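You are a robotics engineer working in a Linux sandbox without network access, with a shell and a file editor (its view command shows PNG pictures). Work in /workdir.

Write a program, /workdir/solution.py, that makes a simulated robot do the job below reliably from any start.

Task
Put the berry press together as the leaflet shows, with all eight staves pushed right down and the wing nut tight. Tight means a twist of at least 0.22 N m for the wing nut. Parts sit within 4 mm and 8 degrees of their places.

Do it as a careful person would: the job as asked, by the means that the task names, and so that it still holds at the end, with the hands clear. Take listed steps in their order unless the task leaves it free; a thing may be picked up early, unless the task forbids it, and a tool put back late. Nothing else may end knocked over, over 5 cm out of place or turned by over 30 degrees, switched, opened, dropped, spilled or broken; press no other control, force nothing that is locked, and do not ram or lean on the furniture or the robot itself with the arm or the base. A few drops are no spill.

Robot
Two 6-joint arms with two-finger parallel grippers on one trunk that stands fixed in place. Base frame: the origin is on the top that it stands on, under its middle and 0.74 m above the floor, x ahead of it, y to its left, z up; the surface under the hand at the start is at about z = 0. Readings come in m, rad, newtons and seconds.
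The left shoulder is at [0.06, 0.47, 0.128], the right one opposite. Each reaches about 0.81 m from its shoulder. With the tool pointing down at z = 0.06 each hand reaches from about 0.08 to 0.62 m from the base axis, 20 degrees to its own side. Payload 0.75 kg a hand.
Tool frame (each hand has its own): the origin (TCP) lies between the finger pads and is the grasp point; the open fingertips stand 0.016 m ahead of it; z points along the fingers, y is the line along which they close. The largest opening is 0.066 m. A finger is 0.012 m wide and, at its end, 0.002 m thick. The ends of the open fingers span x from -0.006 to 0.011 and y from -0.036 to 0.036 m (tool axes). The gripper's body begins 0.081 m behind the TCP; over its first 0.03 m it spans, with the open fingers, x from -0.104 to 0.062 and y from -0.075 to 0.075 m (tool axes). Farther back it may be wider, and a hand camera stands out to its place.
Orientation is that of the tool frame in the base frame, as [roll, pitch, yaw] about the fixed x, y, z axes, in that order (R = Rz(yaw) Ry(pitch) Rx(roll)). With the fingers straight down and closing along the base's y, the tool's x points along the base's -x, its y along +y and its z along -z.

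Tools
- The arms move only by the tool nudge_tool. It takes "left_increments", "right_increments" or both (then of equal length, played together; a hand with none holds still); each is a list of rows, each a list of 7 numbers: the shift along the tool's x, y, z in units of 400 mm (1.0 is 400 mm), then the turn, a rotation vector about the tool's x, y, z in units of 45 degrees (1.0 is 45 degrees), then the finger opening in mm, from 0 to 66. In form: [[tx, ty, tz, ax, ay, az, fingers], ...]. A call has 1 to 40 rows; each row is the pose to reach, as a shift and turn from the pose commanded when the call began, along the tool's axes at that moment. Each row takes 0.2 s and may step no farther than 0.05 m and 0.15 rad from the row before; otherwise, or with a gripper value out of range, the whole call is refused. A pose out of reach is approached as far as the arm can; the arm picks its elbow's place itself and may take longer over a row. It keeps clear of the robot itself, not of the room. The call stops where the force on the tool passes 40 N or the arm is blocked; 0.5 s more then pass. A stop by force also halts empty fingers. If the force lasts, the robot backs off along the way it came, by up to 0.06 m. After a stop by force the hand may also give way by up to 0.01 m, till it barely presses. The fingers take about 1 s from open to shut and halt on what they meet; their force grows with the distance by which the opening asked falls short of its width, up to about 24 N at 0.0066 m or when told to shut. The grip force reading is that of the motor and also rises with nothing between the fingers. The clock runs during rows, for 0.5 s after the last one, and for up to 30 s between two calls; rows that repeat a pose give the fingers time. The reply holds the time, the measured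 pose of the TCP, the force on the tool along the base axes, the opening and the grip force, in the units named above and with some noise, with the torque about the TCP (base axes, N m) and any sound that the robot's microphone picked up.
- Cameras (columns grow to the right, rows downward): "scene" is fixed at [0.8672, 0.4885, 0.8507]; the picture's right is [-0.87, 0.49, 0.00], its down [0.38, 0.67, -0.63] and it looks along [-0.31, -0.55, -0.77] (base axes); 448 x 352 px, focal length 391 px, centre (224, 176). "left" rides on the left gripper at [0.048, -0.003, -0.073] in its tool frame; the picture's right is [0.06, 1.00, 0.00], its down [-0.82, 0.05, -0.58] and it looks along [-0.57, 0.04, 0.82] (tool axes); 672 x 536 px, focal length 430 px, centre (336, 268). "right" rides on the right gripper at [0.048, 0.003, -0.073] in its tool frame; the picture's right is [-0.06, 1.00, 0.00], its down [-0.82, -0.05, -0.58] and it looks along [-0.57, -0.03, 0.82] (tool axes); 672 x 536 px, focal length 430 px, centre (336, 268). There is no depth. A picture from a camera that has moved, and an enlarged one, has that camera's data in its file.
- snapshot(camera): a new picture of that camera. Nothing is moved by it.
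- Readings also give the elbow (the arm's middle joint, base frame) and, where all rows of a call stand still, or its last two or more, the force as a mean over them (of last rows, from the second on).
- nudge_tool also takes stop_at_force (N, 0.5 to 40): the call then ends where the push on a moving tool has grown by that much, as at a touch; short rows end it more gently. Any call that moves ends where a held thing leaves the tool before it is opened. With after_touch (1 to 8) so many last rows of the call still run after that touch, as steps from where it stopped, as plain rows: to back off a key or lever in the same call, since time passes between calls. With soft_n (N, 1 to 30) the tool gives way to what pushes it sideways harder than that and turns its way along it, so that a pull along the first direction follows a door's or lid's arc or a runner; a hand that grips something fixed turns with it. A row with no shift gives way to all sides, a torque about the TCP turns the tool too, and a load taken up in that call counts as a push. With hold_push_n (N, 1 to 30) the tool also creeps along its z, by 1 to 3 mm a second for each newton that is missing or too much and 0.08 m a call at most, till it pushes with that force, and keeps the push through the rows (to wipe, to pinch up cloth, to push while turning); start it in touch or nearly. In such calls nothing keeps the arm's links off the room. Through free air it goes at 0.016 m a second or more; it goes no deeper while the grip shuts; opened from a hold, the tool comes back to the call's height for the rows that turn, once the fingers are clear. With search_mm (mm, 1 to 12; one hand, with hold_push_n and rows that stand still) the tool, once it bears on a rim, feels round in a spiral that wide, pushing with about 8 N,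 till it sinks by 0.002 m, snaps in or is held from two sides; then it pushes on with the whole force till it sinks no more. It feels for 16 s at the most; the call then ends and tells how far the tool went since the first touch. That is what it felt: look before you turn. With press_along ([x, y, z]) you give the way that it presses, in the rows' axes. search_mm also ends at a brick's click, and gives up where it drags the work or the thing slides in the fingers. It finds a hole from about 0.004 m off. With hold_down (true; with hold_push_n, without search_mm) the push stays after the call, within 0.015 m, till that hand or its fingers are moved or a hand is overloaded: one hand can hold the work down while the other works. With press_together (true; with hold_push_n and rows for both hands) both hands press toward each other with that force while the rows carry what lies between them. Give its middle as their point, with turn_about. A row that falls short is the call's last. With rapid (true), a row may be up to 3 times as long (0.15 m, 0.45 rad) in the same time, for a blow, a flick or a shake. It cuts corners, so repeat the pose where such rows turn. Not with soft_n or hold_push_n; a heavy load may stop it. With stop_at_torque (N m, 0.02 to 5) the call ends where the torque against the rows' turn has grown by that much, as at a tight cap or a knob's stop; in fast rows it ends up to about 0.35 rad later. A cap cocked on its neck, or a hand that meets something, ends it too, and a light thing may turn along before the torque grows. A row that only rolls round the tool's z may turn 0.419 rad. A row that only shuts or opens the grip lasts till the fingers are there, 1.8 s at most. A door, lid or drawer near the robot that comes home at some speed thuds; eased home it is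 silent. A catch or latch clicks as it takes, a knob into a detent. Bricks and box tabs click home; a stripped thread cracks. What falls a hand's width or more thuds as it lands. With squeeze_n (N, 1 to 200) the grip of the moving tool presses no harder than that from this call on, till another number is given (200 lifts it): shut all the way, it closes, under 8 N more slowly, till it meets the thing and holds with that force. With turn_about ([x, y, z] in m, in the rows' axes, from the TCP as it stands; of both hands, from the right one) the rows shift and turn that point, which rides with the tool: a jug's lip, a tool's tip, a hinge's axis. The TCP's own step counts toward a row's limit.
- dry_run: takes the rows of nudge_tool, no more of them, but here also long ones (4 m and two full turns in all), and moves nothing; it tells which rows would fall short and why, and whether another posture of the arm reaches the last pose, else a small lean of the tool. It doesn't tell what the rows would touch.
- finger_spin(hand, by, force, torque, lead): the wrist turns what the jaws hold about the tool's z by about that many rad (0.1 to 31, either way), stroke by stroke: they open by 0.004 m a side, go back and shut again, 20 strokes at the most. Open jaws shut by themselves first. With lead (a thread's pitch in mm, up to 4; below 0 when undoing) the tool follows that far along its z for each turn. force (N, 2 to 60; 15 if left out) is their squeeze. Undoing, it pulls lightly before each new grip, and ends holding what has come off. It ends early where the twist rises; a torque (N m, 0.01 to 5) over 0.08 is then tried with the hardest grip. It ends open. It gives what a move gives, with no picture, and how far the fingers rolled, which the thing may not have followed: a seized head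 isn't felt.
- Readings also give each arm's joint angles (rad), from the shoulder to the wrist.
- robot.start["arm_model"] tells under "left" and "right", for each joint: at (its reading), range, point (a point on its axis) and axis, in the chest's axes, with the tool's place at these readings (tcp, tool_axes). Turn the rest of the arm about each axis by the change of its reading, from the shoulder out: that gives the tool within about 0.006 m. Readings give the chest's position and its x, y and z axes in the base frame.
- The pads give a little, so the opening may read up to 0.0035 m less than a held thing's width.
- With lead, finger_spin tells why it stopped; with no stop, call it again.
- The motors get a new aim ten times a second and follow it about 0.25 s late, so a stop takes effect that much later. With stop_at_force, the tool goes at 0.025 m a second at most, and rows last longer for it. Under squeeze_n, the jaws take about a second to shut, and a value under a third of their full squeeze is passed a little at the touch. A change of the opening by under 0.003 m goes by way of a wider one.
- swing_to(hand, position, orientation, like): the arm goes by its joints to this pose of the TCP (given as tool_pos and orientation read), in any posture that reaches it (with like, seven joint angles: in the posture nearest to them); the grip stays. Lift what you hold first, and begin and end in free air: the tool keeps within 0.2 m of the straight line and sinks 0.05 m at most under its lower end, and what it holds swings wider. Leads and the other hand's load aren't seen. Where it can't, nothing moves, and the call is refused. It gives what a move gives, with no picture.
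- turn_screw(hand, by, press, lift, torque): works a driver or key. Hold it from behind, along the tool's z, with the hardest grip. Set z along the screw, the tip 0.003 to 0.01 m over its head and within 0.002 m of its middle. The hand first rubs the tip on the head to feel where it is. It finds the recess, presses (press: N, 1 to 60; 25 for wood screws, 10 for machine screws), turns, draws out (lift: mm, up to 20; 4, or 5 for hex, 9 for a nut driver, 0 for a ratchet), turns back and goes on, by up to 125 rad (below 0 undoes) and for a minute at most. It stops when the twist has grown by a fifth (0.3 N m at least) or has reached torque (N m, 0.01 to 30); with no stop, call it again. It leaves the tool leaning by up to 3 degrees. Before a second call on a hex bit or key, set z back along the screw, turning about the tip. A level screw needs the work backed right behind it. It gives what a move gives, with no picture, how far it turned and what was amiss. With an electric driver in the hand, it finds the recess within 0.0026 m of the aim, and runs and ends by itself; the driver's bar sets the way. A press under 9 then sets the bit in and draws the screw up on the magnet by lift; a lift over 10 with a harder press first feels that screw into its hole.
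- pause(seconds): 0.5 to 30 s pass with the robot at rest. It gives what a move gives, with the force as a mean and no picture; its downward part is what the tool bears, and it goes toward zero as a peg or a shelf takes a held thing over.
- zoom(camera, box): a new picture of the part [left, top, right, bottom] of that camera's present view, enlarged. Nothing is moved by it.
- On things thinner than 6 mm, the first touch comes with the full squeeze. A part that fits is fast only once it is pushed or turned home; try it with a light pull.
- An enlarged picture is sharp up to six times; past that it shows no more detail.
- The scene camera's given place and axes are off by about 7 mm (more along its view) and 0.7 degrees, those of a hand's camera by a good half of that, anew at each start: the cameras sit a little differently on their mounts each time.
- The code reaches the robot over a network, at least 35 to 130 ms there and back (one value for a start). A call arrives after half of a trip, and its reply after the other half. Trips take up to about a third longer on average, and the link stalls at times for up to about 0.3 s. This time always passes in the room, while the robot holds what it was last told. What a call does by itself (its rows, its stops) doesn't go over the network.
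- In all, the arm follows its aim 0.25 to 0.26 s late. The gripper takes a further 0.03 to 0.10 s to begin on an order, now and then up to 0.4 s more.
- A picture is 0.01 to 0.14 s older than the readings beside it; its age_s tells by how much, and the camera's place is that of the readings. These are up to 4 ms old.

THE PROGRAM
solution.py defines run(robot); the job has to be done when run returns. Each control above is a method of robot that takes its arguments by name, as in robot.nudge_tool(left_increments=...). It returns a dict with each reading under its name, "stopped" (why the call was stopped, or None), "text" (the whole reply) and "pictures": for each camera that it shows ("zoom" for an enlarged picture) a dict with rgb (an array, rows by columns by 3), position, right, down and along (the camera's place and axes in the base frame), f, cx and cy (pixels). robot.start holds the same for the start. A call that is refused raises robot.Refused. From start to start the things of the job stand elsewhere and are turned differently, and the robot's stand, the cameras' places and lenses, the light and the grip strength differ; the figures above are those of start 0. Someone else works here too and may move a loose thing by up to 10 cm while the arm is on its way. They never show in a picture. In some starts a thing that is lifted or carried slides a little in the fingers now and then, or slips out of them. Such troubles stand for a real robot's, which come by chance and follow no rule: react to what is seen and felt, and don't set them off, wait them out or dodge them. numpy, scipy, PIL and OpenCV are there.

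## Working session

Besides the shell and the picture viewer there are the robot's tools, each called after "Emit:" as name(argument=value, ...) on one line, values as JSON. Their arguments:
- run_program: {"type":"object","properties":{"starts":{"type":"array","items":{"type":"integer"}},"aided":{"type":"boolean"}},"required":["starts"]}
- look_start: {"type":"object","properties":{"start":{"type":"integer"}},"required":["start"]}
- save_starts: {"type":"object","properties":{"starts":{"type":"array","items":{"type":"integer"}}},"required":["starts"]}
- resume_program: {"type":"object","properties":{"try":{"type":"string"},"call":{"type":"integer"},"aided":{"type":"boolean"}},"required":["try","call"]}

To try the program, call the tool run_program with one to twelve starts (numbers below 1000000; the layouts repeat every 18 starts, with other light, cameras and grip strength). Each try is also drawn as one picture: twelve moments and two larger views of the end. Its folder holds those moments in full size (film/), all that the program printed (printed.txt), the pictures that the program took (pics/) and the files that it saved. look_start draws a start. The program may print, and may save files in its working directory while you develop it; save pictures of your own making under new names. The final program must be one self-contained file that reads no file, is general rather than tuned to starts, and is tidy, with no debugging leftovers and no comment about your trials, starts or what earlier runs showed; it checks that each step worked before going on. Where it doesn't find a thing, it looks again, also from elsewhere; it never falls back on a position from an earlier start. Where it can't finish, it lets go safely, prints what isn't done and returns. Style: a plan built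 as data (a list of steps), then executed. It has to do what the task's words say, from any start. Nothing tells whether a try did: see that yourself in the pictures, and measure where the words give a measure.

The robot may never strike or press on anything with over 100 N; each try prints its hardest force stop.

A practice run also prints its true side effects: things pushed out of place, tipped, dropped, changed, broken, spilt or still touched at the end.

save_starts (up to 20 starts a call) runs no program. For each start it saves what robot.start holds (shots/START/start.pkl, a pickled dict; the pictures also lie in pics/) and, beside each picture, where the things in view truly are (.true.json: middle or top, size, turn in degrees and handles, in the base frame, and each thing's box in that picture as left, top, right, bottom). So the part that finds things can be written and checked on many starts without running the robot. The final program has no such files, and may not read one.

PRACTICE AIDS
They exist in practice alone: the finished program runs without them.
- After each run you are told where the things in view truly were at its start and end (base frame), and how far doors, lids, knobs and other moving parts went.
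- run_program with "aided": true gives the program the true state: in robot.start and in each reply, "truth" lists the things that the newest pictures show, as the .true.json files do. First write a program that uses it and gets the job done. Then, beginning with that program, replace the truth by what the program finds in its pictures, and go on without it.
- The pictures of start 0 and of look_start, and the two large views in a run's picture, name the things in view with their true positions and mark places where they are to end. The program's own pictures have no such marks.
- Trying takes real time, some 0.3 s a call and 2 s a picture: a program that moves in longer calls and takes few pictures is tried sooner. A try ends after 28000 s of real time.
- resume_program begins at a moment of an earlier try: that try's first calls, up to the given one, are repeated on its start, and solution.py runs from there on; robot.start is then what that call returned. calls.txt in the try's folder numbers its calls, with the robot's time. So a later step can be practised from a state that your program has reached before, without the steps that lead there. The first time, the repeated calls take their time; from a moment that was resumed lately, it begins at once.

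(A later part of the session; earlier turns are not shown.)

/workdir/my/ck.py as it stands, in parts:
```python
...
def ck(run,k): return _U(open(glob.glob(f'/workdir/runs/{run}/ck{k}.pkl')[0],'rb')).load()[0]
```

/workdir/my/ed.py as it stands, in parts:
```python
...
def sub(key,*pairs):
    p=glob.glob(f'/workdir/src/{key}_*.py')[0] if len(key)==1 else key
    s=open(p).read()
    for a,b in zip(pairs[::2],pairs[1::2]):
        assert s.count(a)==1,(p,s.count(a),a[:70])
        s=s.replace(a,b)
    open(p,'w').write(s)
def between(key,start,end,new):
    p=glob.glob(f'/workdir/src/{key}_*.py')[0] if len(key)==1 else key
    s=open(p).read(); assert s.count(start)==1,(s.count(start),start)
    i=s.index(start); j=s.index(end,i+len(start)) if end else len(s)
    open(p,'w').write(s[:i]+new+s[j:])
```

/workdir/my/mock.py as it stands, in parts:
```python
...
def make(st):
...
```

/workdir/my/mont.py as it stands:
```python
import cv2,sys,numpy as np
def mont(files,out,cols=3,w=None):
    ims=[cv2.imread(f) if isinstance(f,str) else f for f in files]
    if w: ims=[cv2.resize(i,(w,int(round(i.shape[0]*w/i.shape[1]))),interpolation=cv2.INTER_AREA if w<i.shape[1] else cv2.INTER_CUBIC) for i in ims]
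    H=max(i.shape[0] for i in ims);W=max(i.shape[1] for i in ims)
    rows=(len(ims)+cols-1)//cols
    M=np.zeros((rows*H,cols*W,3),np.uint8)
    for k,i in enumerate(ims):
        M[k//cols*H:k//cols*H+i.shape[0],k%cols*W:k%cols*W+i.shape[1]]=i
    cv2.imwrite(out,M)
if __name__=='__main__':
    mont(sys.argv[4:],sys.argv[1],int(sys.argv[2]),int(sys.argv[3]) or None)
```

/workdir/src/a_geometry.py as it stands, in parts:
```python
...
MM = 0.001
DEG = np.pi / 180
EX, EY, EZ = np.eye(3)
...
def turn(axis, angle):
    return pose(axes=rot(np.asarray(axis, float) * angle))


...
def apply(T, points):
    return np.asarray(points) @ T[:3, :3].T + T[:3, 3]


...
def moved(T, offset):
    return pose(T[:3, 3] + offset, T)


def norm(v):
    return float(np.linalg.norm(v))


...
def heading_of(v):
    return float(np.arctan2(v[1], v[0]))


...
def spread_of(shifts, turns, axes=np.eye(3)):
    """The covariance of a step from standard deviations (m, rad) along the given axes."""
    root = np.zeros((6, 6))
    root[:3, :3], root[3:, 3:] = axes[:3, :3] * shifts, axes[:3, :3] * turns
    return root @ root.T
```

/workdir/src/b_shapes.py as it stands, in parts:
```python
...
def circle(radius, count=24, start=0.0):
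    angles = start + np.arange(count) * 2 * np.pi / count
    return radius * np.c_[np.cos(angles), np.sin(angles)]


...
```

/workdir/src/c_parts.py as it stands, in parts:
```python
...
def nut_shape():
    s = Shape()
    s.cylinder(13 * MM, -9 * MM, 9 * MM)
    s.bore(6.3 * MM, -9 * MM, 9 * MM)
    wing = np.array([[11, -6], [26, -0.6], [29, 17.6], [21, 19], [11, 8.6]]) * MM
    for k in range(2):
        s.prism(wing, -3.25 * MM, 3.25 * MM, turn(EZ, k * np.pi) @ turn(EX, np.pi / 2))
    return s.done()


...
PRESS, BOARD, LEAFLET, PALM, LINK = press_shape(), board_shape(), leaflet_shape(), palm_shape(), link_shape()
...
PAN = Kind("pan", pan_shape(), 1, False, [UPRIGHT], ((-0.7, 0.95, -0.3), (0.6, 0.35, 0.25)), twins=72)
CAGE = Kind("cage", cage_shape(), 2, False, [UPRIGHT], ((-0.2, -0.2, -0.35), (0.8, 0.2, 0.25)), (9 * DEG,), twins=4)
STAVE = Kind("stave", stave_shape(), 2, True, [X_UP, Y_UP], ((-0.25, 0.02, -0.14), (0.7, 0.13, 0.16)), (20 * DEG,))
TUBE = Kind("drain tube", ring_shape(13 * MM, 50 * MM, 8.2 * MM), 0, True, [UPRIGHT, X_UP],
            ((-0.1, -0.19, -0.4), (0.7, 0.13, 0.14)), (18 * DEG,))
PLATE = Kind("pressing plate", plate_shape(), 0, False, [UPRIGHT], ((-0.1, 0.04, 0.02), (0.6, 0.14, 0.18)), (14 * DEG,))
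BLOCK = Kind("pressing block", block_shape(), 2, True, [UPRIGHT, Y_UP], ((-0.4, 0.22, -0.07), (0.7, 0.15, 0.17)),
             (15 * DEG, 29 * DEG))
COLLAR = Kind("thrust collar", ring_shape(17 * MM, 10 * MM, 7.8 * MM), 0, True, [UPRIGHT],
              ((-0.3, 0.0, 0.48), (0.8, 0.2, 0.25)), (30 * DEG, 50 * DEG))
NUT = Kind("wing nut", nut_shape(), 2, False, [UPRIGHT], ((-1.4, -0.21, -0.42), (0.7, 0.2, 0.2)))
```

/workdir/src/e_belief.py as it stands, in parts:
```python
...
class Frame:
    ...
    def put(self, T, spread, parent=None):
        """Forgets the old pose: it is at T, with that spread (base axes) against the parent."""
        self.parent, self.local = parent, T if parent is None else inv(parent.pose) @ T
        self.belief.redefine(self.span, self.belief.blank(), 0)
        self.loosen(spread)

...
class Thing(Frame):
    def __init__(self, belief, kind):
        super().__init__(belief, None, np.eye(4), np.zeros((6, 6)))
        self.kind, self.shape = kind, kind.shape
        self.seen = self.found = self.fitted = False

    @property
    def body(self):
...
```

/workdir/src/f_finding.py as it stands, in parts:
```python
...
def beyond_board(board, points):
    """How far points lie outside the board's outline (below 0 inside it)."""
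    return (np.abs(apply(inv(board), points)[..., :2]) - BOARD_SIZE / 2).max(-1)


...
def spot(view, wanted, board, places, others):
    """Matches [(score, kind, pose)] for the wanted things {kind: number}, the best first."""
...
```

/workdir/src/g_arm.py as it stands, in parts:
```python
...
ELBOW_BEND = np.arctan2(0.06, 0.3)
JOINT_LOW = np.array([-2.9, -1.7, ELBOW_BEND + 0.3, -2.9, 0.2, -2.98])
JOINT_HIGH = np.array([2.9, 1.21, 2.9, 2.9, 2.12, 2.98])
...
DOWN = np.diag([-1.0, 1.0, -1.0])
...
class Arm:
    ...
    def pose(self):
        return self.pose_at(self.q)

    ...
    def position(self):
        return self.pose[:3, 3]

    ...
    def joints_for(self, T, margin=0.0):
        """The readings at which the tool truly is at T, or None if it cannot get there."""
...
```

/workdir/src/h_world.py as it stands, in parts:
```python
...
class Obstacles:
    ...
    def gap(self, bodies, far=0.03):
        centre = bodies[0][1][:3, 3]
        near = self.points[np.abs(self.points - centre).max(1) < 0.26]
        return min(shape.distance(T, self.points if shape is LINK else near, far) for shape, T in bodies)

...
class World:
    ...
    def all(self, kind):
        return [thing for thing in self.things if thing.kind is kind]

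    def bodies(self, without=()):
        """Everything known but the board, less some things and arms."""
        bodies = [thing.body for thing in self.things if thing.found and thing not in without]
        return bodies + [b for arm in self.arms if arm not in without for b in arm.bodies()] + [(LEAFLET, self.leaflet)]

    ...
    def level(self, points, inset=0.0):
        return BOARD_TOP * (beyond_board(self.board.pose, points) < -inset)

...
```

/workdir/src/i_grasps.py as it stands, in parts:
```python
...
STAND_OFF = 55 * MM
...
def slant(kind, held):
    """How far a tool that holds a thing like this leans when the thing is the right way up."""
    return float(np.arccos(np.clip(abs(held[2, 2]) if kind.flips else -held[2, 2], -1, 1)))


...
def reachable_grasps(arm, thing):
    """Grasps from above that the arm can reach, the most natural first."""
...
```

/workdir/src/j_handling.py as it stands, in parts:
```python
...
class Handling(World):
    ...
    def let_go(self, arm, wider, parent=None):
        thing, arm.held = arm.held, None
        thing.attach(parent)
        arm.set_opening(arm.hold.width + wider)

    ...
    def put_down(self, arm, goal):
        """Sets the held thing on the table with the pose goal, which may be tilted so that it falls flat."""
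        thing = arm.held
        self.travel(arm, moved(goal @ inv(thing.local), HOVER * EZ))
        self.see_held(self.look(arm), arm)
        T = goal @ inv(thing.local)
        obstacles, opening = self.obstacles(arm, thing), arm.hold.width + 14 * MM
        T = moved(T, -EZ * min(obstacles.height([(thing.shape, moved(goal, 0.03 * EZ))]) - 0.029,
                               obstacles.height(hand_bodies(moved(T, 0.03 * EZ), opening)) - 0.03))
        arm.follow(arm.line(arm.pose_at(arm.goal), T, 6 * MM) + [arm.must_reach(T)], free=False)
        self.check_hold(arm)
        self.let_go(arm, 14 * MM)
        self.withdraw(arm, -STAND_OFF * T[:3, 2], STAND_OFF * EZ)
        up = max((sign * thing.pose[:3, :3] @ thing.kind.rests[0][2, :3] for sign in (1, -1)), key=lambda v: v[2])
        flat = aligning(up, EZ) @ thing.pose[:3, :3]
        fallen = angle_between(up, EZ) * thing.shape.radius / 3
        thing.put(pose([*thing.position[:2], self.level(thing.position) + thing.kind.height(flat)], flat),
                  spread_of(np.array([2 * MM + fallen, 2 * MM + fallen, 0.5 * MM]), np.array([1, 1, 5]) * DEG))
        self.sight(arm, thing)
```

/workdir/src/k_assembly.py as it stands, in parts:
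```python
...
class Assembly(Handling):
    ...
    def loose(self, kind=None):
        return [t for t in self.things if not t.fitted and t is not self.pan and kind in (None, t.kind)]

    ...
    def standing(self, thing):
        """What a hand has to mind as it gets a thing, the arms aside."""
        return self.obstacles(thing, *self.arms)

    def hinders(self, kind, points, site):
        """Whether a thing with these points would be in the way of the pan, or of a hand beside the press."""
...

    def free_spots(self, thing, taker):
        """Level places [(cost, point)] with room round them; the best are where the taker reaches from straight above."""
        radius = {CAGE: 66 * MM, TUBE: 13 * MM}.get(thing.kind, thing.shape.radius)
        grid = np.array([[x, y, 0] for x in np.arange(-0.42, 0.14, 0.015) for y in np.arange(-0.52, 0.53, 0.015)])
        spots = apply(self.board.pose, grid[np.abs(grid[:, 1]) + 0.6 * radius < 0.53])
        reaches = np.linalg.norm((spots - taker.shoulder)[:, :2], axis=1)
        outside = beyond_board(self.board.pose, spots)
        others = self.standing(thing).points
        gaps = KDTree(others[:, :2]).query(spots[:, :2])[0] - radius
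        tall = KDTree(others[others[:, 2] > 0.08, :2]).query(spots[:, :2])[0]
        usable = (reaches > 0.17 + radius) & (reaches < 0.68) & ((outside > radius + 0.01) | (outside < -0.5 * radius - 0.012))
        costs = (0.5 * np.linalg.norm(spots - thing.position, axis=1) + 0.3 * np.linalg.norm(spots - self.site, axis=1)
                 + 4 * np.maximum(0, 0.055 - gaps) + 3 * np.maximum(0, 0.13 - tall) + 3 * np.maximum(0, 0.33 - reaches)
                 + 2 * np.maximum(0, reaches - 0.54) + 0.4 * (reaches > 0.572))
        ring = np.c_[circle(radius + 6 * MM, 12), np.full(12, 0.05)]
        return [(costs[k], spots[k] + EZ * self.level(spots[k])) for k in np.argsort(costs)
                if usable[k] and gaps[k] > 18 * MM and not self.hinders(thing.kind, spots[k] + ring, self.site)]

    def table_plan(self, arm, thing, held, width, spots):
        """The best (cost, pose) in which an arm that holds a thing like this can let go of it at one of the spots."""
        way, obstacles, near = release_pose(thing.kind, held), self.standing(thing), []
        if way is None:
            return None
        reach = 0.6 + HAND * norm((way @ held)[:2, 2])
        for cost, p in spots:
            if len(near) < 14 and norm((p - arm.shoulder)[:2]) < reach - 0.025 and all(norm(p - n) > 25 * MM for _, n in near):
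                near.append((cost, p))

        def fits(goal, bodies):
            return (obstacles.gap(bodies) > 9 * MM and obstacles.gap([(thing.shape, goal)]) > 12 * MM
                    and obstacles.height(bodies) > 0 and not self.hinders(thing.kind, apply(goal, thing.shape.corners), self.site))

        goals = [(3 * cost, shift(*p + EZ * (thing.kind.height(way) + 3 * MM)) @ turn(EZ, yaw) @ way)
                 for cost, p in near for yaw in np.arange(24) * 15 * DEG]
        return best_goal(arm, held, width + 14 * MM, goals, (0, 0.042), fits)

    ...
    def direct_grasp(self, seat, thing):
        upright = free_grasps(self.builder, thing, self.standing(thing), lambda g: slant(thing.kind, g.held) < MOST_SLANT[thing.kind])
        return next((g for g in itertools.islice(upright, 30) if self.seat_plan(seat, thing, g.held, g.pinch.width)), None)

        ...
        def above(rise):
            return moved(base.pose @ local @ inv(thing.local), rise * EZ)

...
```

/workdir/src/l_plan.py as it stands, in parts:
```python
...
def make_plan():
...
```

View /workdir/my/a.png

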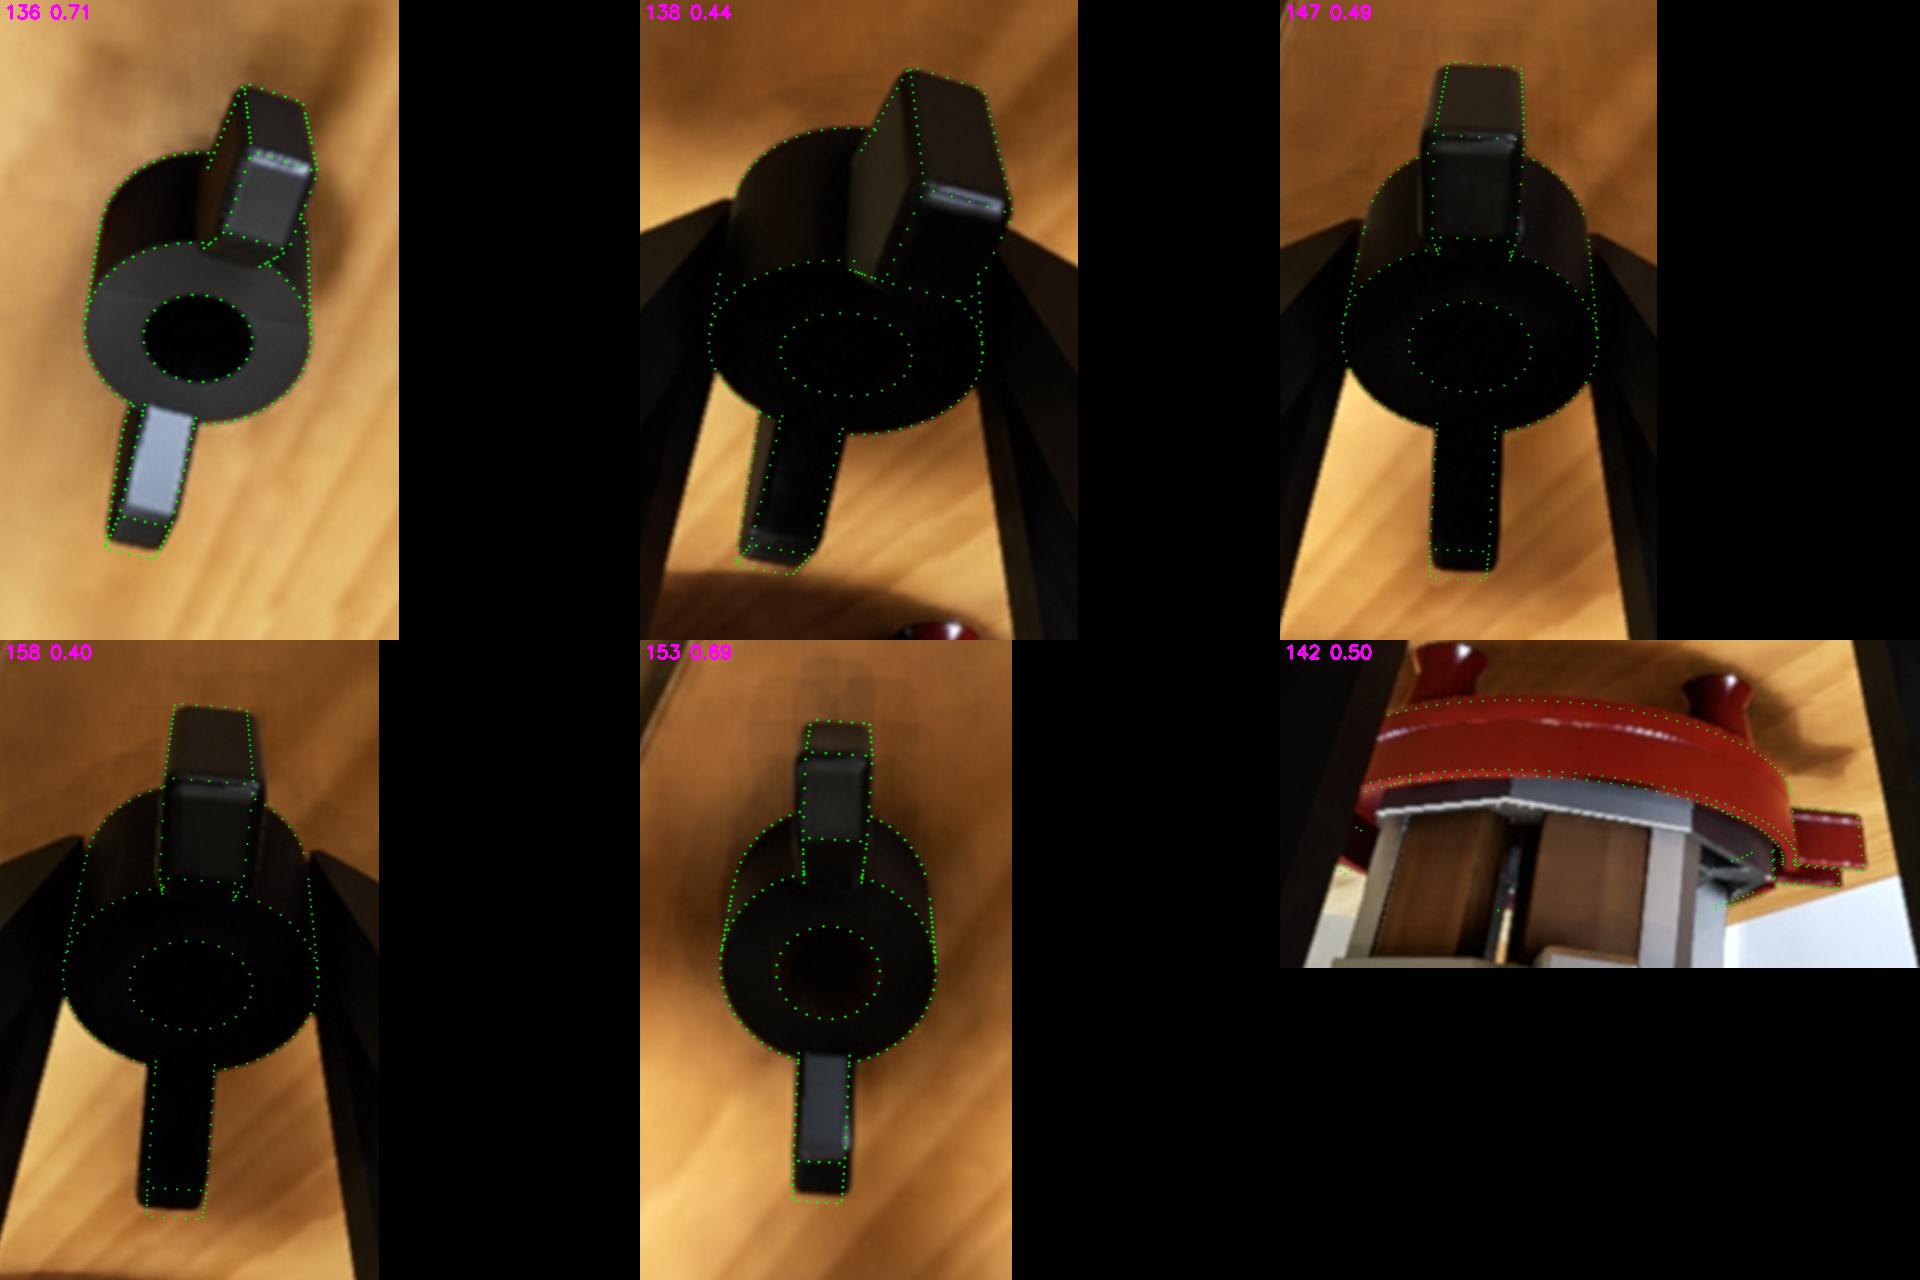

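```bash
cd /workdir; awk '/==== step 1[1-6]/{p=1} p' runs/015*/log.txt | awk '/==== step/{q=0;print} /line_up/{q=1} q' | sed -n '1,175p' | grep -v 'took\|n0 ' | sed 's/ dq \[[^]]*\]//; s/ sd \[[^]]*\]//; s/  */ /g; s/^\[[0-9]* [0-9]*\]//' | cut -c1-100
```

```text
 ==== step 11 fit the drain tube
 line_up drain tube 
 see#19 r>cage+4 0.49 n637 [-0.1 -0.4 -0.2] [0. 0. 0.]
 see#20 r>pan 0.59 n89 [-0. -0.2 0.3] [-0.1 -0. -0. ]
 see#21 r>tube 0.62 n204 [ 1.5 -0.3 1. ] [ 0. -1.2 -0. ]
 see#22 r>tube 0.62 n204 [ 1.6 -0.3 1.1] [ 0. -1.2 -0. ]
 r 10 rows at [ 454. -217. 247.] err [-0.4 -0.6 -0.3] 0.4° w24.2
 r 10 rows at [ 454. -215. 247.] err [-0.3 1. -0.6] 0.2° w24.2
 r 10 rows at [ 454. -217. 247.] err [ 0.6 -0.5 -0.5] 0.4° w24.2
 r 7 rows at [ 452. -215. 241.] err [-1.5 0.8 9.1] 1.1° w24.2
 wiggle 
 r 23 rows at [ 452. -216. 241.] err [-2.3 0.8 8.7] 1.4° w24.2
 r 3 rows at [ 453. -215. 252.] err [-1.2 1.1 -2.1] 0.5° w24.2
 line_up drain tube 
 see#23 r>cage+4 0.48 n652 [-0.1 -0.3 0.1] [-0. 0. 0.]
 see#24 r>pan 0.69 n86 [0. 0. 0.4] [-0. -0. 0.]
 see#25 r>tube 0.61 n206 [-0. -0.2 0.5] [-0.6 -0.2 -0.1]
 see#26 r>tube 0.61 n206 [ 0. -0.2 0.5] [-0.7 -0.2 -0.1]
 r 10 rows at [ 454. -215. 248.] err [-0.4 1. 1.4] 0.4° w24.2
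 r 10 rows at [ 454. -216. 247.] err [ 0.3 -0. 0.3] 0.3° w24.2
 see#27 r>cage+4 0.49 n661 [-0.2 -0.3 -0.1] [0. 0. 0.]
 see#28 r>pan 0.65 n81 [-0. 0. 0.3] [-0. -0. 0.]
 see#29 r>tube 0.64 n206 [ 0.1 -0.1 0.3] [-0.3 -0.2 -0. ]
 see#30 r>tube 0.63 n198 [-0.9 0.4 -0.4] [0.4 1.3 0. ]
 r 7 rows at [ 454. -217. 233.] err [ 0.3 -1.1 2.9] 0.7° w24.2
 r 20 rows at [ 456. -217. 114.] err [ 1.7 -0.9 12. ] 1.5° w24.2
 let_go right pan
 r 10 rows at [ 454. -216. 201.] err [-0.4 0.4 -3.4] 0.4° w32.5
 is_seated drain tube
 see#31 r>cage+4 0.38 n854 [ 0.1 -0.1 -0.4] [ 0. -0. -0.]
 see#32 r>pan 0.54 n93 [ 0.9 -0.8 -0.6] [ 0.1 0.1 -0. ]
 see#33 r>tube 0.73 n127 [-0.7 0.8 1.1] [0.3 0.3 0.3]
 PRINT drain tube True [0.9 0.28 1.02] 0.4651904996462838
 ==== step 12 fit the pressing plate
 line_up pressing plate 
 see#37 r>cage+4 0.51 n32 [-0.2 0.4 -0.4] [ 0.1 0. -0. ]
 see#38 r>pan 0.00 n27 [ 0. -0.4 -0.2] [-0. -0. 0.]
 see#39 r>plate 0.74 n290 [0.6 0.1 0.4] [ 0.4 0. -0.2]
 see#40 r>plate 0.74 n290 [0.6 0.1 0.4] [ 0.4 0. -0.2]
 r 10 rows at [ 452. -219. 227.] err [-1. -0.8 1.1] 0.2° w30.9
 r 10 rows at [ 453. -217. 226.] err [-0. 0.7 0.4] 0.3° w30.9
 r 7 rows at [ 452. -216. 219.] err [-1.4 1.8 9.6] 1.5° w30.9
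 wiggle 
 r 23 rows at [ 453. -220. 208.] err [ 0.3 -2.5 -1.7] 0.5° w30.3
 r 13 rows at [ 454. -220. 127.] err [ 1.2 -1.8 -0.6] 0.5° w30.2
 let_go right pan
 r 9 rows at [ 452. -218. 215.] err [-1. -0.3 -2.9] 0.8° w39.5
 is_seated pressing plate
 see#41 r>cage+4 0.39 n710 [ 0.2 -0.4 0.2] [-0. -0. 0.]
 see#42 r>pan 0.60 n83 [ 0.9 -0.7 -0.5] [ 0.1 0.1 -0. ]
 see#43 r>plate 0.87 n291 [-0.1 -0.7 0.1] [ 0.2 0.1 -0.1]
 PRINT pressing plate True [-0.55 0.28 0.06] 0.28734873011730633
 ==== step 13 fit the lower block
 line_up pressing block 
 see#68 r>cage+4 0.28 n381 [-0.9 0.1 0.8] [ 0. 0. -0.]
 see#69 r>pan 0.54 n83 [-0.2 0.7 -1.3] [0.1 0.1 0.2]
 see#70 r>block 0.83 n222 [ 0.1 -0.2 -0.3] [-0.2 -0.1 0. ]
 see#71 r>block 0.82 n222 [ 0.1 -0.2 -0.3] [-0.2 -0. 0. ]
 r 10 rows at [ 459. -217. 209.] err [ 0.1 0.5 -1.5] 0.2° w29.2
 r 10 rows at [ 459. -219. 210.] err [ 0. -1.2 -0.4] 0.4° w29.2
 r 10 rows at [ 459. -217. 211.] err [ 0.3 0.5 -0. ] 0.3° w29.2
 r 10 rows at [ 459. -217. 212.] err [-0.2 0.8 0.8] 0.4° w29.2
 r 10 rows at [ 459. -218. 209.] err [ 0.1 -0.7 -1.8] 0.4° w29.2
 r 6 rows at [ 458. -216. 204.] err [-0.7 1.1 7. ] 0.7° w29.2
 wiggle 
 r 23 rows at [ 457. -217. 204.] err [-2.3 0.1 6.9] 0.7° w29.2
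 r 3 rows at [ 457. -217. 218.] err [-1.8 0.6 -0.2] 0.4° w29.2
 line_up pressing block 
 see#72 r>cage+4 0.29 n373 [-0.8 0. 0.7] [0. 0.1 0. ]
 see#73 r>pan 0.54 n92 [-0.2 0.5 -0.6] [0. 0. 0.1]
 see#74 r>block 0.82 n222 [ 0. -0. 0.] [ 0. -0. 0.]
 see#75 r>block 0.82 n222 [ 0. -0. 0.] [ 0. -0. 0.]
 r 10 rows at [ 459. -218. 212.] err [-0.3 -0.3 0.7] 0.2° w29.2
 see#76 r>cage+4 0.29 n387 [-0.6 0. 0.9] [ 0. -0. 0.]
 see#77 r>pan 0.51 n81 [-0. 0.2 -1.2] [0. 0. 0.1]
 see#78 r>block 0.83 n222 [-0. -0. 0.] [0. 0. 0.]
 see#79 r>block 0.83 n222 [-0. -0. 0.] [0. 0. 0.]
 r 10 rows at [ 460. -217. 210.] err [ 0.8 0.5 -0.6] 0.4° w29.2
 r 10 rows at [ 459. -218. 212.] err [-0.4 -0.4 0.7] 0.3° w29.2
 r 10 rows at [ 459. -217. 210.] err [-0.5 0.2 -0.6] 0.4° w29.2
 r 10 rows at [ 459. -218. 212.] err [ 0.1 -0.3 1.4] 0.4° w29.2
 see#80 r>cage+4 0.27 n392 [-0.8 -0.1 0.8] [0. 0. 0.]
 see#81 r>pan 0.54 n79 [-0. 0.2 -1. ] [0. 0. 0.1]
 see#82 r>block 0.83 n222 [0. 0. 0.] [ 0. -0. -0.]
 see#83 r>block 0.83 n223 [0. 0. 0.] [ 0. -0. -0.]
 r 10 rows at [ 459. -217. 210.] err [ 0.3 0.3 -0.5] 0.3° w29.2
 r 10 rows at [ 459. -217. 211.] err [0.2 0. 0.1] 0.3° w29.2
 r 7 rows at [ 458. -216. 204.] err [-1.4 1.6 9. ] 1.0° w29.2
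 wiggle 
 r 23 rows at [ 457. -217. 204.] err [-2.2 0.8 9.1] 1.2° w29.2
 r 3 rows at [ 457. -216. 217.] err [-1.7 1. 0.1] 0.5° w29.2
 line_up pressing block 
 see#84 r>cage+4 0.30 n382 [-0.9 -0.1 0.6] [0. 0. 0.]
 see#85 r>pan 0.52 n91 [-0.1 0.3 -0.9] [0. 0. 0.1]
 see#86 r>block 0.84 n222 [-0. 0. 0.] [-0. -0. 0.]
 see#87 r>block 0.83 n222 [-0. 0. 0.] [-0. -0. 0.]
 r 10 rows at [ 459. -218. 211.] err [-0.2 -0.6 -0.1] 0.1° w29.2
 r 10 rows at [ 458. -216. 211.] err [-0.8 1.4 0.1] 0.6° w29.2
 r 10 rows at [ 460. -218. 210.] err [ 0.7 -0.3 -0.4] 0.4° w29.2
 r 10 rows at [ 459. -217. 211.] err [ 0.2 0.1 -0.1] 0.1° w29.2
 see#88 r>cage+4 0.28 n388 [-0.8 -0. 0.8] [0. 0. 0.]
 see#89 r>pan 0.56 n81 [-0.1 0.2 -0.9] [0. 0. 0.1]
 see#90 r>block 0.83 n222 [-0. 0. 0.] [-0. 0. -0.]
 see#91 r>block 0.83 n222 [-0. 0. 0.] [-0. 0. -0.]
 r 7 rows at [ 459. -219. 201.] err [-0.6 -1.2 5.9] 0.6° w29.2
 wiggle 
 r 23 rows at [ 459. -219. 196.] err [-0.6 -1.2 1.4] 0.4° w29.2
 r 9 rows at [ 460. -218. 147.] err [ 0.7 -0.8 3.5] 0.4° w29.2
 let_go right pan
 r 8 rows at [ 458. -217. 217.] err [-0.9 0.2 0.3] 0.3° w37.2
 is_seated pressing block
 see#92 r>cage+4 0.33 n526 [-0.9 0.1 0.8] [0. 0.1 0. ]
 see#93 r>pan 0.50 n142 [-0.5 0.4 -0.4] [0.1 0. 0.1]
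 see#94 r>block 0.73 n195 [ 0.5 -0.9 -1.6] [-0.2 -0.1 -0.3]
 PRINT pressing block True [-0.88 -0.15 -1.39] 0.3339808296330737
 ==== step 14 fit the upper block
 line_up pressing block 
 see#96 r>cage+4 0.55 n262 [ 1. -0.3 -0.2] [-0. -0. -0.1]
 see#98 r>block 0.81 n171 [0.2 0.1 0.3] [ 0. -0.1 -0.4]
 see#99 r>block 0.81 n172 [0.2 0.1 0.3] [ 0. -0. -0.4]
 r 10 rows at [ 461. -216. 211.] err [-0.7 -0. -1.2] 0.4° w29.2
 r 10 rows at [ 461. -215. 212.] err [-0.5 0.5 -0.1] 0.2° w29.2
 r 10 rows at [ 462. -216. 212.] err [ 0.3 -0.2 0.3] 0.4° w29.2
 r 10 rows at [ 463. -216. 212.] err [ 0.8 -0.1 0.2] 0.2° w29.2
 r 10 rows at [ 462. -216. 211.] err [-0.1 -0.1 -0.7] 0.2° w29.2
 see#100 r>cage+4 0.49 n280 [ 0.7 -0.2 -0.4] [ 0. -0. -0.1]
 see#102 r>block 0.80 n172 [-0. -0. 0.1] [-0. 0.1 0. ]
 see#103 r>block 0.80 n172 [-0. -0. 0.1] [-0. 0.2 0. ]
 r 10 rows at [ 462. -217. 213.] err [-0.1 -0.9 0.5] 0.1° w29.2
 r 10 rows at [ 462. -215. 212.] err [-0.2 0.8 -0.6] 0.4° w29.2
 r 10 rows at [ 462. -215. 213.] err [0.1 0.5 0.5] 0.2° w29.2
 r 10 rows at [ 461. -214. 212.] err [-0.7 1.5 0.2] 0.1° w29.2
 r 10 rows at [ 462. -218. 212.] err [ 0.7 -1.6 -0.1] 0.2° w29.2
 r 7 rows at [ 462. -216. 197.] err [ 0.2 -0.2 0.9] 0.3° w29.2
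 r 7 rows at [ 462. -216. 164.] err [ 0. -0.5 2.6] 0.2° w29.2
 let_go right pan
 r 6 rows at [ 461. -217. 208.] err [-0.7 -0.5 -5.3] 0.8° w37.1
 is_seated pressing block
 see#104 r>cage+4 0.49 n318 [ 0.6 -0.5 -0.2] [-0. -0. -0.1]
 see#105 r>pan 0.42 n44 [ 0.1 -0.1 -0.7] [0.1 0. 0. ]
 see#106 r>block 0.89 n136 [-1.3 -0.3 -0.7] [-0. 0.1 -0. ]
 PRINT pressing block True [ 1.16 -0.19 -0.81] 0.14801413542243566
 ==== step 15 fit the thrust collar
 line_up thrust collar 
 see#117 r>cage+4 0.40 n165 [0.6 0. 0.1] [-0. -0.1 0. ]
 see#118 r>pan 0.00 n13 [ 0.5 -0.5 -0.1] [0. 0. 0.]
 PRINT fit the thrust collar: the press is not where it was
 r 10 rows at [ 459. -217. 220.] err [-0.4 0.3 -0.2] 0.0° w32.7
 line_up thrust collar 
 see#119 r>cage+4 0.39 n163 [ 0.1 -0.4 0.5] [-0.1 -0. -0. ]
 see#120 r>pan 0.00 n13 [ 0.6 -0.5 -0.1] [ 0. 0. -0.]
 PRINT fit the thrust collar: the press is not where it was
 r 10 rows at [ 459. -217. 219.] err [-0. -0.1 -0.9] 0.2° w32.7
 line_up thrust collar 
 see#121 r>cage+4 0.42 n176 [ 1.1 -0.2 0.7] [ 0. -0.1 -0. ]
 see#122 r>pan 0.00 n12 [ 0.5 -0.4 -0.1] [ 0. 0. -0.]
 PRINT fit the thrust collar: the press is not where it was
 r 10 rows at [ 459. -217. 219.] err [-0.3 -0. -0.6] 0.2° w32.7
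 line_up thrust collar 
 see#123 r>cage+4 0.43 n172 [ 0.9 -0.1 0.3] [-0. -0.1 -0. ]
```

```bash
cd /workdir/my; cat mock.py; cat ed.py; cat ck.py; cat build.sh; ls ../shots | head -50 | tr '\n' ' '
```

```text
from vis import *
import traceback
cams=pickle.load(open('cams.pkl','rb'))
NAME={PAN:'press pan',CAGE:'stave cage',STAVE:'oak stave',TUBE:'drain tube',PLATE:'pressing plate',BLOCK:'pressing block',COLLAR:'thrust collar',NUT:'wing nut'}
class Mock:
    class Refused(Exception): pass
    def __init__(s,d): s.start=d; s.calls=0; s.rows=0
def mcall(a,control,**k):
    a.robot.calls+=1; rows=k.get(a.name+'_increments',[]); a.robot.rows+=len(rows)
    a.q=a.goal.copy(); a.width=a.opening if a.opening>0 else (a.hold.width if a.held else a.expect)
    return dict(stopped=None)
Arm.call=mcall
Arm.snapshot=lambda a:None
World.look=lambda *a,**k:None
World.see=lambda *a,**k:1.0
def msearch(w,things):
    for t in things: t.found=True
Handling.search=msearch
_so=Handling.shut_on
def so(w,arm,thing,spot): arm.expect=spot.width; return _so(w,arm,thing,spot)
Handling.shut_on=so
Assembly.is_seated=lambda *a:True
def sd(w,seat): seat.thing=w.builder.held; w.let_go(w.builder,7*MM,w.pan)
Assembly.screw_down=sd
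LOG=[]
_pick=Handling.pick
def pk(w,arm,thing,g):
    if thing.kind is not STAVE or g.cost>.3: LOG.append('%s:%s(t%.0f s%.0f)'%(arm.name[0].upper(),thing.kind.name.split()[-1],angle_between((thing.pose@g.tool)[:3,2],-EZ)/DEG,slant(thing.kind,g.held)/DEG))
    return _pick(w,arm,thing,g)
Handling.pick=pk
_pd=Handling.put_down
def pd(w,arm,goal): LOG.append('->%.2f,%.2f'%tuple(goal[:2,3])); return _pd(w,arm,goal)
Handling.put_down=pd
def make(st):
    d=pickle.load(open(f'/workdir/shots/{st}/start.pkl','rb')); job=Assembly(Mock(d)); F=cams[st][1]; T=truths(st)
    job.find_board(); b=job.board.pose; board=pose([*apply(F,[.0557,-.2465,0])[:2],0],F)
    job.leaflet=board@inv(b)@job.leaflet; job.board.put(board,np.zeros((6,6)))
    
    det=pickle.load(open(f'/tmp/det{st}.pkl','rb'))
    for kind in KIT:
        for thing,t in zip(job.all(kind),T[NAME[kind]]):
            c=np.array(t['centre'])
            if kind is PAN: P=pan_pose(t)
            elif kind is STAVE: P=pose([*c[:2],.0195],board@X_UP)
            else:
                m=[m for m in det if m[1]==kind.name and norm(m[2][:3,3]-c)<.025]
                R=max(m,key=lambda m:m[0])[2] if m else np.eye(4) if kind is not PLATE else turn(EX,.26)
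                P=pose(c-R[:3,:3]@kind.shape.middle,R)
            thing.put(P,spread_of(1*MM,2*DEG)); thing.found=thing.seen=True; job.ground(thing)
    for a in job.arms: a.expect=.0118
    return job
if __name__=='__main__':
  for st in map(int,sys.argv[1:]):
    LOG.clear(); t0=time.time(); job=make(st)
    try:
        for a in job.arms: job.rest(a)
        for step in make_plan()[1:]:
            step.do(job,*step.arguments)
            if not step.arguments: job.pan_is_near(); LOG.append('SITE %s'%job.site[:2].round(2))
        LOG.append('OK')
    except Trouble as e: LOG.append('FAIL %s: %s %s'%(step.name,e,[f.name for f in traceback.extract_tb(e.__traceback__)][1:]))
    print(st,'%.0fs %d calls %d rows'%(time.time()-t0,job.robot.calls,job.robot.rows),' '.join(LOG),flush=True)
import glob
def sub(key,*pairs):
    p=glob.glob(f'/workdir/src/{key}_*.py')[0] if len(key)==1 else key
    s=open(p).read()
    for a,b in zip(pairs[::2],pairs[1::2]):
        assert s.count(a)==1,(p,s.count(a),a[:70])
        s=s.replace(a,b)
    open(p,'w').write(s)
def between(key,start,end,new):
    p=glob.glob(f'/workdir/src/{key}_*.py')[0] if len(key)==1 else key
    s=open(p).read(); assert s.count(start)==1,(s.count(start),start)
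    i=s.index(start); j=s.index(end,i+len(start)) if end else len(s)
    open(p,'w').write(s[:i]+new+s[j:])
from vis import *
import pickle
class _Robot:
    class Refused(Exception): pass
_G=globals()
class _U(pickle.Unpickler):
    def persistent_load(s,p): return _Robot() if p[0]=='robot' else _G[p[1]] if p[0]=='g' else _G[p[1]].shape
def ck(run,k): return _U(open(glob.glob(f'/workdir/runs/{run}/ck{k}.pkl')[0],'rb')).load()[0]
#!/bin/bash
cd /workdir; cat src/*.py > solution.py
if [ "$1" != final ]; then cat my/tail.py >> solution.py; echo "$1" > my/conf.json; fi
OMP_NUM_THREADS=1 python3 -c "exec(open('solution.py').read())"
0 1 10 11 12 13 14 15 16 17 18 19 2 25 3 36 4 43 5 6 7 8 9 
```

```bash
cd /workdir/my; cat > t1.py <<'E'
from ck import *
job=ck('015*',16); nut=job.all(NUT)[0]; seat=make_plan()[16].arguments[0]
print(job.pan.position, job.builder.name, [ (t.kind.name,t.position.round(2)) for t in job.loose()])
for yaw in range(0,180,30):
    nut.put(pose([.377,-.03,.023],turn(EZ,yaw*DEG)),spread_of(1*MM,1*DEG))
    gs=[g for g in reachable_grasps(job.builder,nut) if slant(NUT,g.held)<4*DEG]
    ob=job.standing(nut)
    out=[]
    for g in gs:
        T=nut.pose@g.tool; q=job.builder.joints_for(T)
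        out.append([round(ob.gap([b])*1e3) for b in job.builder.bodies(q,g.opening)])
    print(yaw,len(gs),max(out,key=min), job.direct_grasp(seat,nut) is not None)
E
OMP_NUM_THREADS=1 python3 t1.py
```

```text
[ 0.4592 -0.2173  0.0145] right [('stave', array([0.39, 0.11, 0.02])), ('stave', array([0.51, 0.17, 0.02])), ('stave', array([0.51, 0.11, 0.02])), ('stave', array([0.51, 0.23, 0.02])), ('wing nut', array([0.61, 0.2 , 0.02]))]
0 14 [30, 30, 28, -10, 30] False
30 13 [30, 30, 30, -10, 30] False
60 13 [30, 30, 29, -10, 30] False
90 13 [30, 30, 16, -10, 30] False
120 14 [30, 30, 11, -10, 30] False
150 14 [30, 30, 24, -10, 30] False
```

```bash
cd /workdir/my; cat > e1.py <<'E'
from ed import *
sub('g','ELBOW_BEND + 0.3, -2.9','ELBOW_BEND + 0.18, -2.9')
sub('c','[[11, -6], [26, -0.6], [29, 17.6], [21, 19], [11, 8.6]]','[[11, -6], [26, -0.6], [28.5, 17.3], [21, 18.9], [11, 8.6]]')
sub('e','        self.seen = self.found = self.fitted = False\n','        self.seen = self.found = self.fitted = False\n        self.left_at = []\n')
sub('j','        self.let_go(arm, 14 * MM)\n','        self.let_go(arm, 14 * MM)\n        thing.left_at.append(thing.position)\n')
between('k','    def free_spots(','    def table_plan(','''    def works_at(self, arm, spot, obstacles):
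        """Whether an arm has the reach and the room to point straight down at a spot."""
        T = pose(spot + 0.03 * EZ, turn(EZ, heading_of(spot - arm.shoulder)) @ pose(axes=DOWN))
        joints = [arm.joints_for(moved(T, rise * EZ), 0.1) for rise in (0, STAND_OFF)]
        return all(q is not None for q in joints) and obstacles.gap(arm.bodies(joints[0])[3:]) > 12 * MM

    def free_spots(self, thing, taker):
        """Level places [(cost, point)] with room round them; the best are where the taker reaches from straight above."""
        radius = {CAGE: 66 * MM, TUBE: 13 * MM}.get(thing.kind, thing.shape.radius)
        grid = np.array([[x, y, 0] for x in np.arange(-0.42, 0.14, 0.015) for y in np.arange(-0.49, 0.5, 0.015)])
        spots = apply(self.board.pose, grid[np.abs(grid[:, 1]) + radius < 0.535])
        reaches = np.linalg.norm((spots - taker.shoulder)[:, :2], axis=1)
        outside, obstacles = beyond_board(self.board.pose, spots), self.standing(thing)
        others = obstacles.points
        gaps = KDTree(others[:, :2]).query(spots[:, :2])[0] - radius
        tall = KDTree(others[others[:, 2] > 0.08, :2]).query(spots[:, :2])[0]
        usable = (reaches > 0.17 + radius) & (gaps > 18 * MM) & ((outside > radius + 0.01) | (outside < -0.5 * radius - 0.012))
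        costs = (0.5 * np.linalg.norm(spots - thing.position, axis=1) + 0.3 * np.linalg.norm(spots - self.site, axis=1)
                 + 4 * np.maximum(0, 0.055 - gaps) + 3 * np.maximum(0, 0.13 - tall) + 3 * np.maximum(0, 0.33 - reaches)
                 + 2 * np.maximum(0, reaches - 0.54) + 0.4 * (reaches > 0.572)
                 + sum(0.5 * (np.linalg.norm((spots - p)[:, :2], axis=1) < 0.04) for p in thing.left_at))
        ring = np.c_[circle(radius + 6 * MM, 12), np.full(12, 0.05)]
        free = [k for k in np.argsort(costs) if usable[k] and not self.hinders(thing.kind, spots[k] + ring, self.site)]
        for rank, k in enumerate(free):
            costs[k] += 0.4 * (reaches[k] <= 0.572 and (rank > 150 or not self.works_at(taker, spots[k], obstacles)))
        return [(costs[k], spots[k] + EZ * self.level(spots[k])) for k in sorted(free, key=lambda k: costs[k])]

''')
E
python3 e1.py; cat vis.py | head -20; (OMP_NUM_THREADS=1 python3 mock.py 0 2 4 6 8 10 12 14 16 > m1.txt 2>&1 &) ; OMP_NUM_THREADS=1 timeout 570 python3 mock.py 1 3 5 7 9 11 13 15 17 > m2.txt 2>&1; cat m1.txt m2.txt
```

```text
import glob,pickle,sys,numpy as np,cv2,time
np.set_printoptions(precision=4,suppress=True,linewidth=170)
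for f in sorted(glob.glob('/workdir/src/*.py')): exec(compile(open(f).read(),f,'exec'))
sys.path.insert(0,'/workdir/my')
from mont import mont
def overlay(view,things,others=(),scale=2,col=(0,255,0),im=None,crop=True,pad=25):
    if im is None: im=cv2.resize(np.ascontiguousarray(view.rgb[...,::-1]),None,fx=scale,fy=scale,interpolation=cv2.INTER_CUBIC)
    allp=[]
    for k,(s,T) in enumerate(things):
        _,px,n,_=visible_edges(view,s,T,[*others,*things[:k],*things[k+1:]])
        for p in px: cv2.circle(im,tuple(np.round(((p+.5)*scale-.5)*16).astype(int).tolist()),14,col,-1,cv2.LINE_AA,4)
        allp.append(px)
    allp=np.vstack(allp)
    if crop and len(allp):
        a=np.maximum((allp.min(0)-pad)*scale,0).astype(int);b=((allp.max(0)+pad)*scale).astype(int)
        im=im[a[1]:b[1],a[0]:b[0]]
    return im
def load(run,start=None): return pickle.load(open(glob.glob(f'/workdir/runs/{run:03d}_start{start if start is not None else chr(42)}/log.pkl')[0],'rb'))
def mosaic(st):
    d=pickle.load(open(f'/workdir/shots/{st}/start.pkl','rb')); b=View.of(d['pictures']['scene'])
0 85s 240 calls 2381 rows SITE [ 0.48 -0.24] R:cage(t11 s0) R:tube(t40 s52) ->0.39,-0.43 R:tube(t0 s0) R:plate(t1 s15) R:block(t0 s0) R:block(t7 s7) L:collar(t45 s75) ->0.39,-0.07 R:collar(t0 s0) L:nut(t22 s23) ->0.39,-0.04 R:nut(t0 s0) OK
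2 162s 254 calls 2454 rows R:cage(t0 s0) ->0.27,-0.23 R:tube(t1 s0) ->0.47,-0.43 SITE [ 0.45 -0.21] R:cage(t0 s0) R:tube(t0 s0) R:plate(t6 s8) R:block(t20 s0) R:block(t45 s45) ->0.50,-0.42 R:block(t0 s0) L:collar(t19 s34) ->0.39,-0.01 R:collar(t0 s0) L:nut(t30 s30) ->0.39,-0.01 R:nut(t0 s0) OK
4 74s 247 calls 2351 rows R:cage(t0 s0) ->0.43,-0.39 SITE [ 0.46 -0.23] R:cage(t0 s0) R:tube(t38 s52) ->0.40,-0.43 R:tube(t0 s0) R:plate(t0 s0) R:block(t15 s15) L:block(t45 s45) ->0.45,-0.06 R:block(t0 s0) R:collar(t1 s0) L:nut(t30 s30) ->0.39,-0.06 R:nut(t0 s0) OK
6 14s 8 calls 74 rows R:cage(t23 s23) ->0.12,0.17 FAIL bring the pan within reach: the right arm finds no free way ['bring_pan', 'relay', 'set_aside', 'pd', 'put_down', 'travel', 'route']
8 67s 191 calls 1840 rows R:cage(t0 s0) ->0.26,-0.30 SITE [ 0.45 -0.22] R:cage(t0 s0) R:tube(t7 s0) R:plate(t1 s0) R:block(t0 s0) R:block(t52 s52) FAIL fit the upper block: the right arm finds no free way ['fit_part', 'fetch', 'relay', 'pk', 'pick', 'travel', 'route']
10 15s 8 calls 68 rows R:cage(t22 s23) ->0.05,0.14 FAIL bring the pan within reach: the right arm finds no free way ['bring_pan', 'relay', 'set_aside', 'pd', 'put_down', 'travel', 'route']
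12 79s 132 calls 1210 rows R:cage(t0 s0) ->0.61,-0.40 R:block(t0 s0) ->0.46,-0.38 SITE [ 0.46 -0.22] R:cage(t0 s0) ->0.41,0.05 FAIL fit stave 6: the stave cannot be fitted as it is held ['fit_part']
1 86s 246 calls 2393 rows R:cage(t0 s0) ->0.27,-0.26 R:collar(t52 s52) ->0.58,-0.32 SITE [ 0.46 -0.22] R:cage(t0 s0) R:tube(t0 s0) R:plate(t2 s15) R:block(t12 s7) R:block(t56 s90) ->0.42,-0.46 R:block(t0 s0) R:collar(t0 s0) L:nut(t30 s30) ->0.40,-0.02 R:nut(t0 s0) OK
3 146s 247 calls 2333 rows R:cage(t0 s0) ->0.49,-0.38 SITE [ 0.46 -0.22] R:cage(t0 s0) R:tube(t0 s0) R:plate(t6 s8) R:block(t6 s90) ->0.46,-0.51 R:block(t0 s0) R:block(t8 s8) L:collar(t22 s23) ->0.38,-0.05 R:collar(t0 s0) L:nut(t15 s15) ->0.38,-0.05 R:nut(t0 s0) OK
5 26s 32 calls 267 rows R:cage(t0 s0) ->0.27,-0.28 R:block(t0 s0) ->0.59,-0.42 SITE [ 0.43 -0.22] R:cage(t0 s0) FAIL fit the cage: the right arm finds no free way ['fit_part', 'travel', 'route']
7 22s 20 calls 188 rows R:cage(t0 s0) ->0.18,-0.22 R:block(t8 s7) ->0.39,-0.43 FAIL bring the pan within reach: neither hand can get at the thrust collar ['bring_pan', 'relay']
9 69s 235 calls 2241 rows SITE [ 0.47 -0.24] R:cage(t8 s0) R:tube(t15 s15) ->0.58,-0.41 R:tube(t0 s0) R:plate(t30 s30) R:block(t0 s0) R:block(t52 s52) ->0.50,-0.43 R:block(t0 s0) R:collar(t23 s23) L:nut(t15 s15) ->0.39,-0.02 R:nut(t0 s0) OK
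11 27s 20 calls 165 rows R:block(t0 s0) ->0.33,-0.29 R:block(t0 s0) ->0.38,-0.49 FAIL bring the pan within reach: neither hand can get at the thrust collar ['bring_pan', 'relay']
13 89s 164 calls 1598 rows R:cage(t8 s0) ->0.31,-0.25 R:block(t0 s0) ->0.40,-0.43 SITE [ 0.47 -0.24] R:cage(t0 s0) L:stave(t8 s82) L:stave(t15 s75) L:stave(t34 s56) ->0.52,0.26 FAIL fit stave 8: a stave had to be moved first ['fit_part', 'fetch_stave']
```

```bash
cd /workdir/my; sleep 100; cat m1.txt | tail -2; tail -2 m2.txt; cat > lay.py <<'E'
from mock import *
def draw(job,txt='',S=520,extra=()):
    im=np.full((int(S*.95),int(S*1.3),3),255,np.uint8)
    def px(p): p=np.asarray(p); return np.c_[(.65-p[...,1].ravel())*S,(.85-p[...,0].ravel())*S].astype(np.int32)
    def hull(pts,col,th=1): cv2.polylines(im,[cv2.convexHull(px(pts))],True,col,th,cv2.LINE_AA)
    hull(apply(job.board.pose,BOARD.corners),(120,170,200)); hull(apply(job.leaflet,LEAFLET.corners),(150,150,150))
    C={PAN:(0,0,220),CAGE:(90,90,90),STAVE:(40,110,160),TUBE:(200,120,0),PLATE:(0,160,0),BLOCK:(20,50,110),COLLAR:(0,190,230),NUT:(0,0,0)}
    for t in job.things: hull(apply(t.pose,t.shape.corners),C[t.kind],1+(t.kind is not STAVE))
    for a in job.arms:
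        c=tuple(px(a.shoulder)[0].tolist()); cv2.circle(im,c,8,(200,0,200),-1)
        for r in (.475,.572,.75): cv2.circle(im,c,int(r*S),(235,200,235),1)
    if job.site is not None: cv2.circle(im,tuple(px(job.site)[0].tolist()),int(.077*S),(0,0,255),1)
    for s,T in extra: hull(apply(T,s.corners),(255,0,255))
    cv2.putText(im,txt,(5,20),0,.7,(0,0,0),2); return im
if __name__=='__main__':
    mont([draw(make(int(s)),s) for s in sys.argv[1:]],'/workdir/my/a.png',3)
E
OMP_NUM_THREADS=1 python3 lay.py 5 6 7 8 10 11 12 13 17
```

```text
14 126s 287 calls 2812 rows L:cage(t45 s45) ->0.21,0.27 R:block(t0 s0) ->0.55,-0.42 SITE [ 0.46 -0.23] L:cage(t0 s0) ->0.45,0.06 L:cage(t8 s8) ->0.45,0.02 R:cage(t15 s15) ->0.50,-0.05 R:cage(t0 s0) L:tube(t36 s52) ->0.42,-0.07 R:tube(t0 s0) R:plate(t2 s15) R:block(t0 s0) R:block(t30 s30) L:collar(t52 s52) ->0.39,-0.07 R:collar(t0 s0) L:nut(t23 s23) ->0.39,-0.07 R:nut(t0 s0) OK
16 61s 240 calls 2399 rows R:tube(t38 s52) ->0.45,-0.54 SITE [ 0.48 -0.32] R:cage(t9 s0) R:tube(t0 s0) R:plate(t0 s15) R:block(t0 s0) R:block(t8 s7) L:collar(t37 s38) ->0.42,-0.10 R:collar(t0 s0) L:nut(t30 s30) ->0.40,-0.10 R:nut(t0 s0) OK
11 27s 20 calls 165 rows R:block(t0 s0) ->0.33,-0.29 R:block(t0 s0) ->0.38,-0.49 FAIL bring the pan within reach: neither hand can get at the thrust collar ['bring_pan', 'relay']
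13 89s 164 calls 1598 rows R:cage(t8 s0) ->0.31,-0.25 R:block(t0 s0) ->0.40,-0.43 SITE [ 0.47 -0.24] R:cage(t0 s0) L:stave(t8 s82) L:stave(t15 s75) L:stave(t34 s56) ->0.52,0.26 FAIL fit stave 8: a stave had to be moved first ['fit_part', 'fetch_stave']
```

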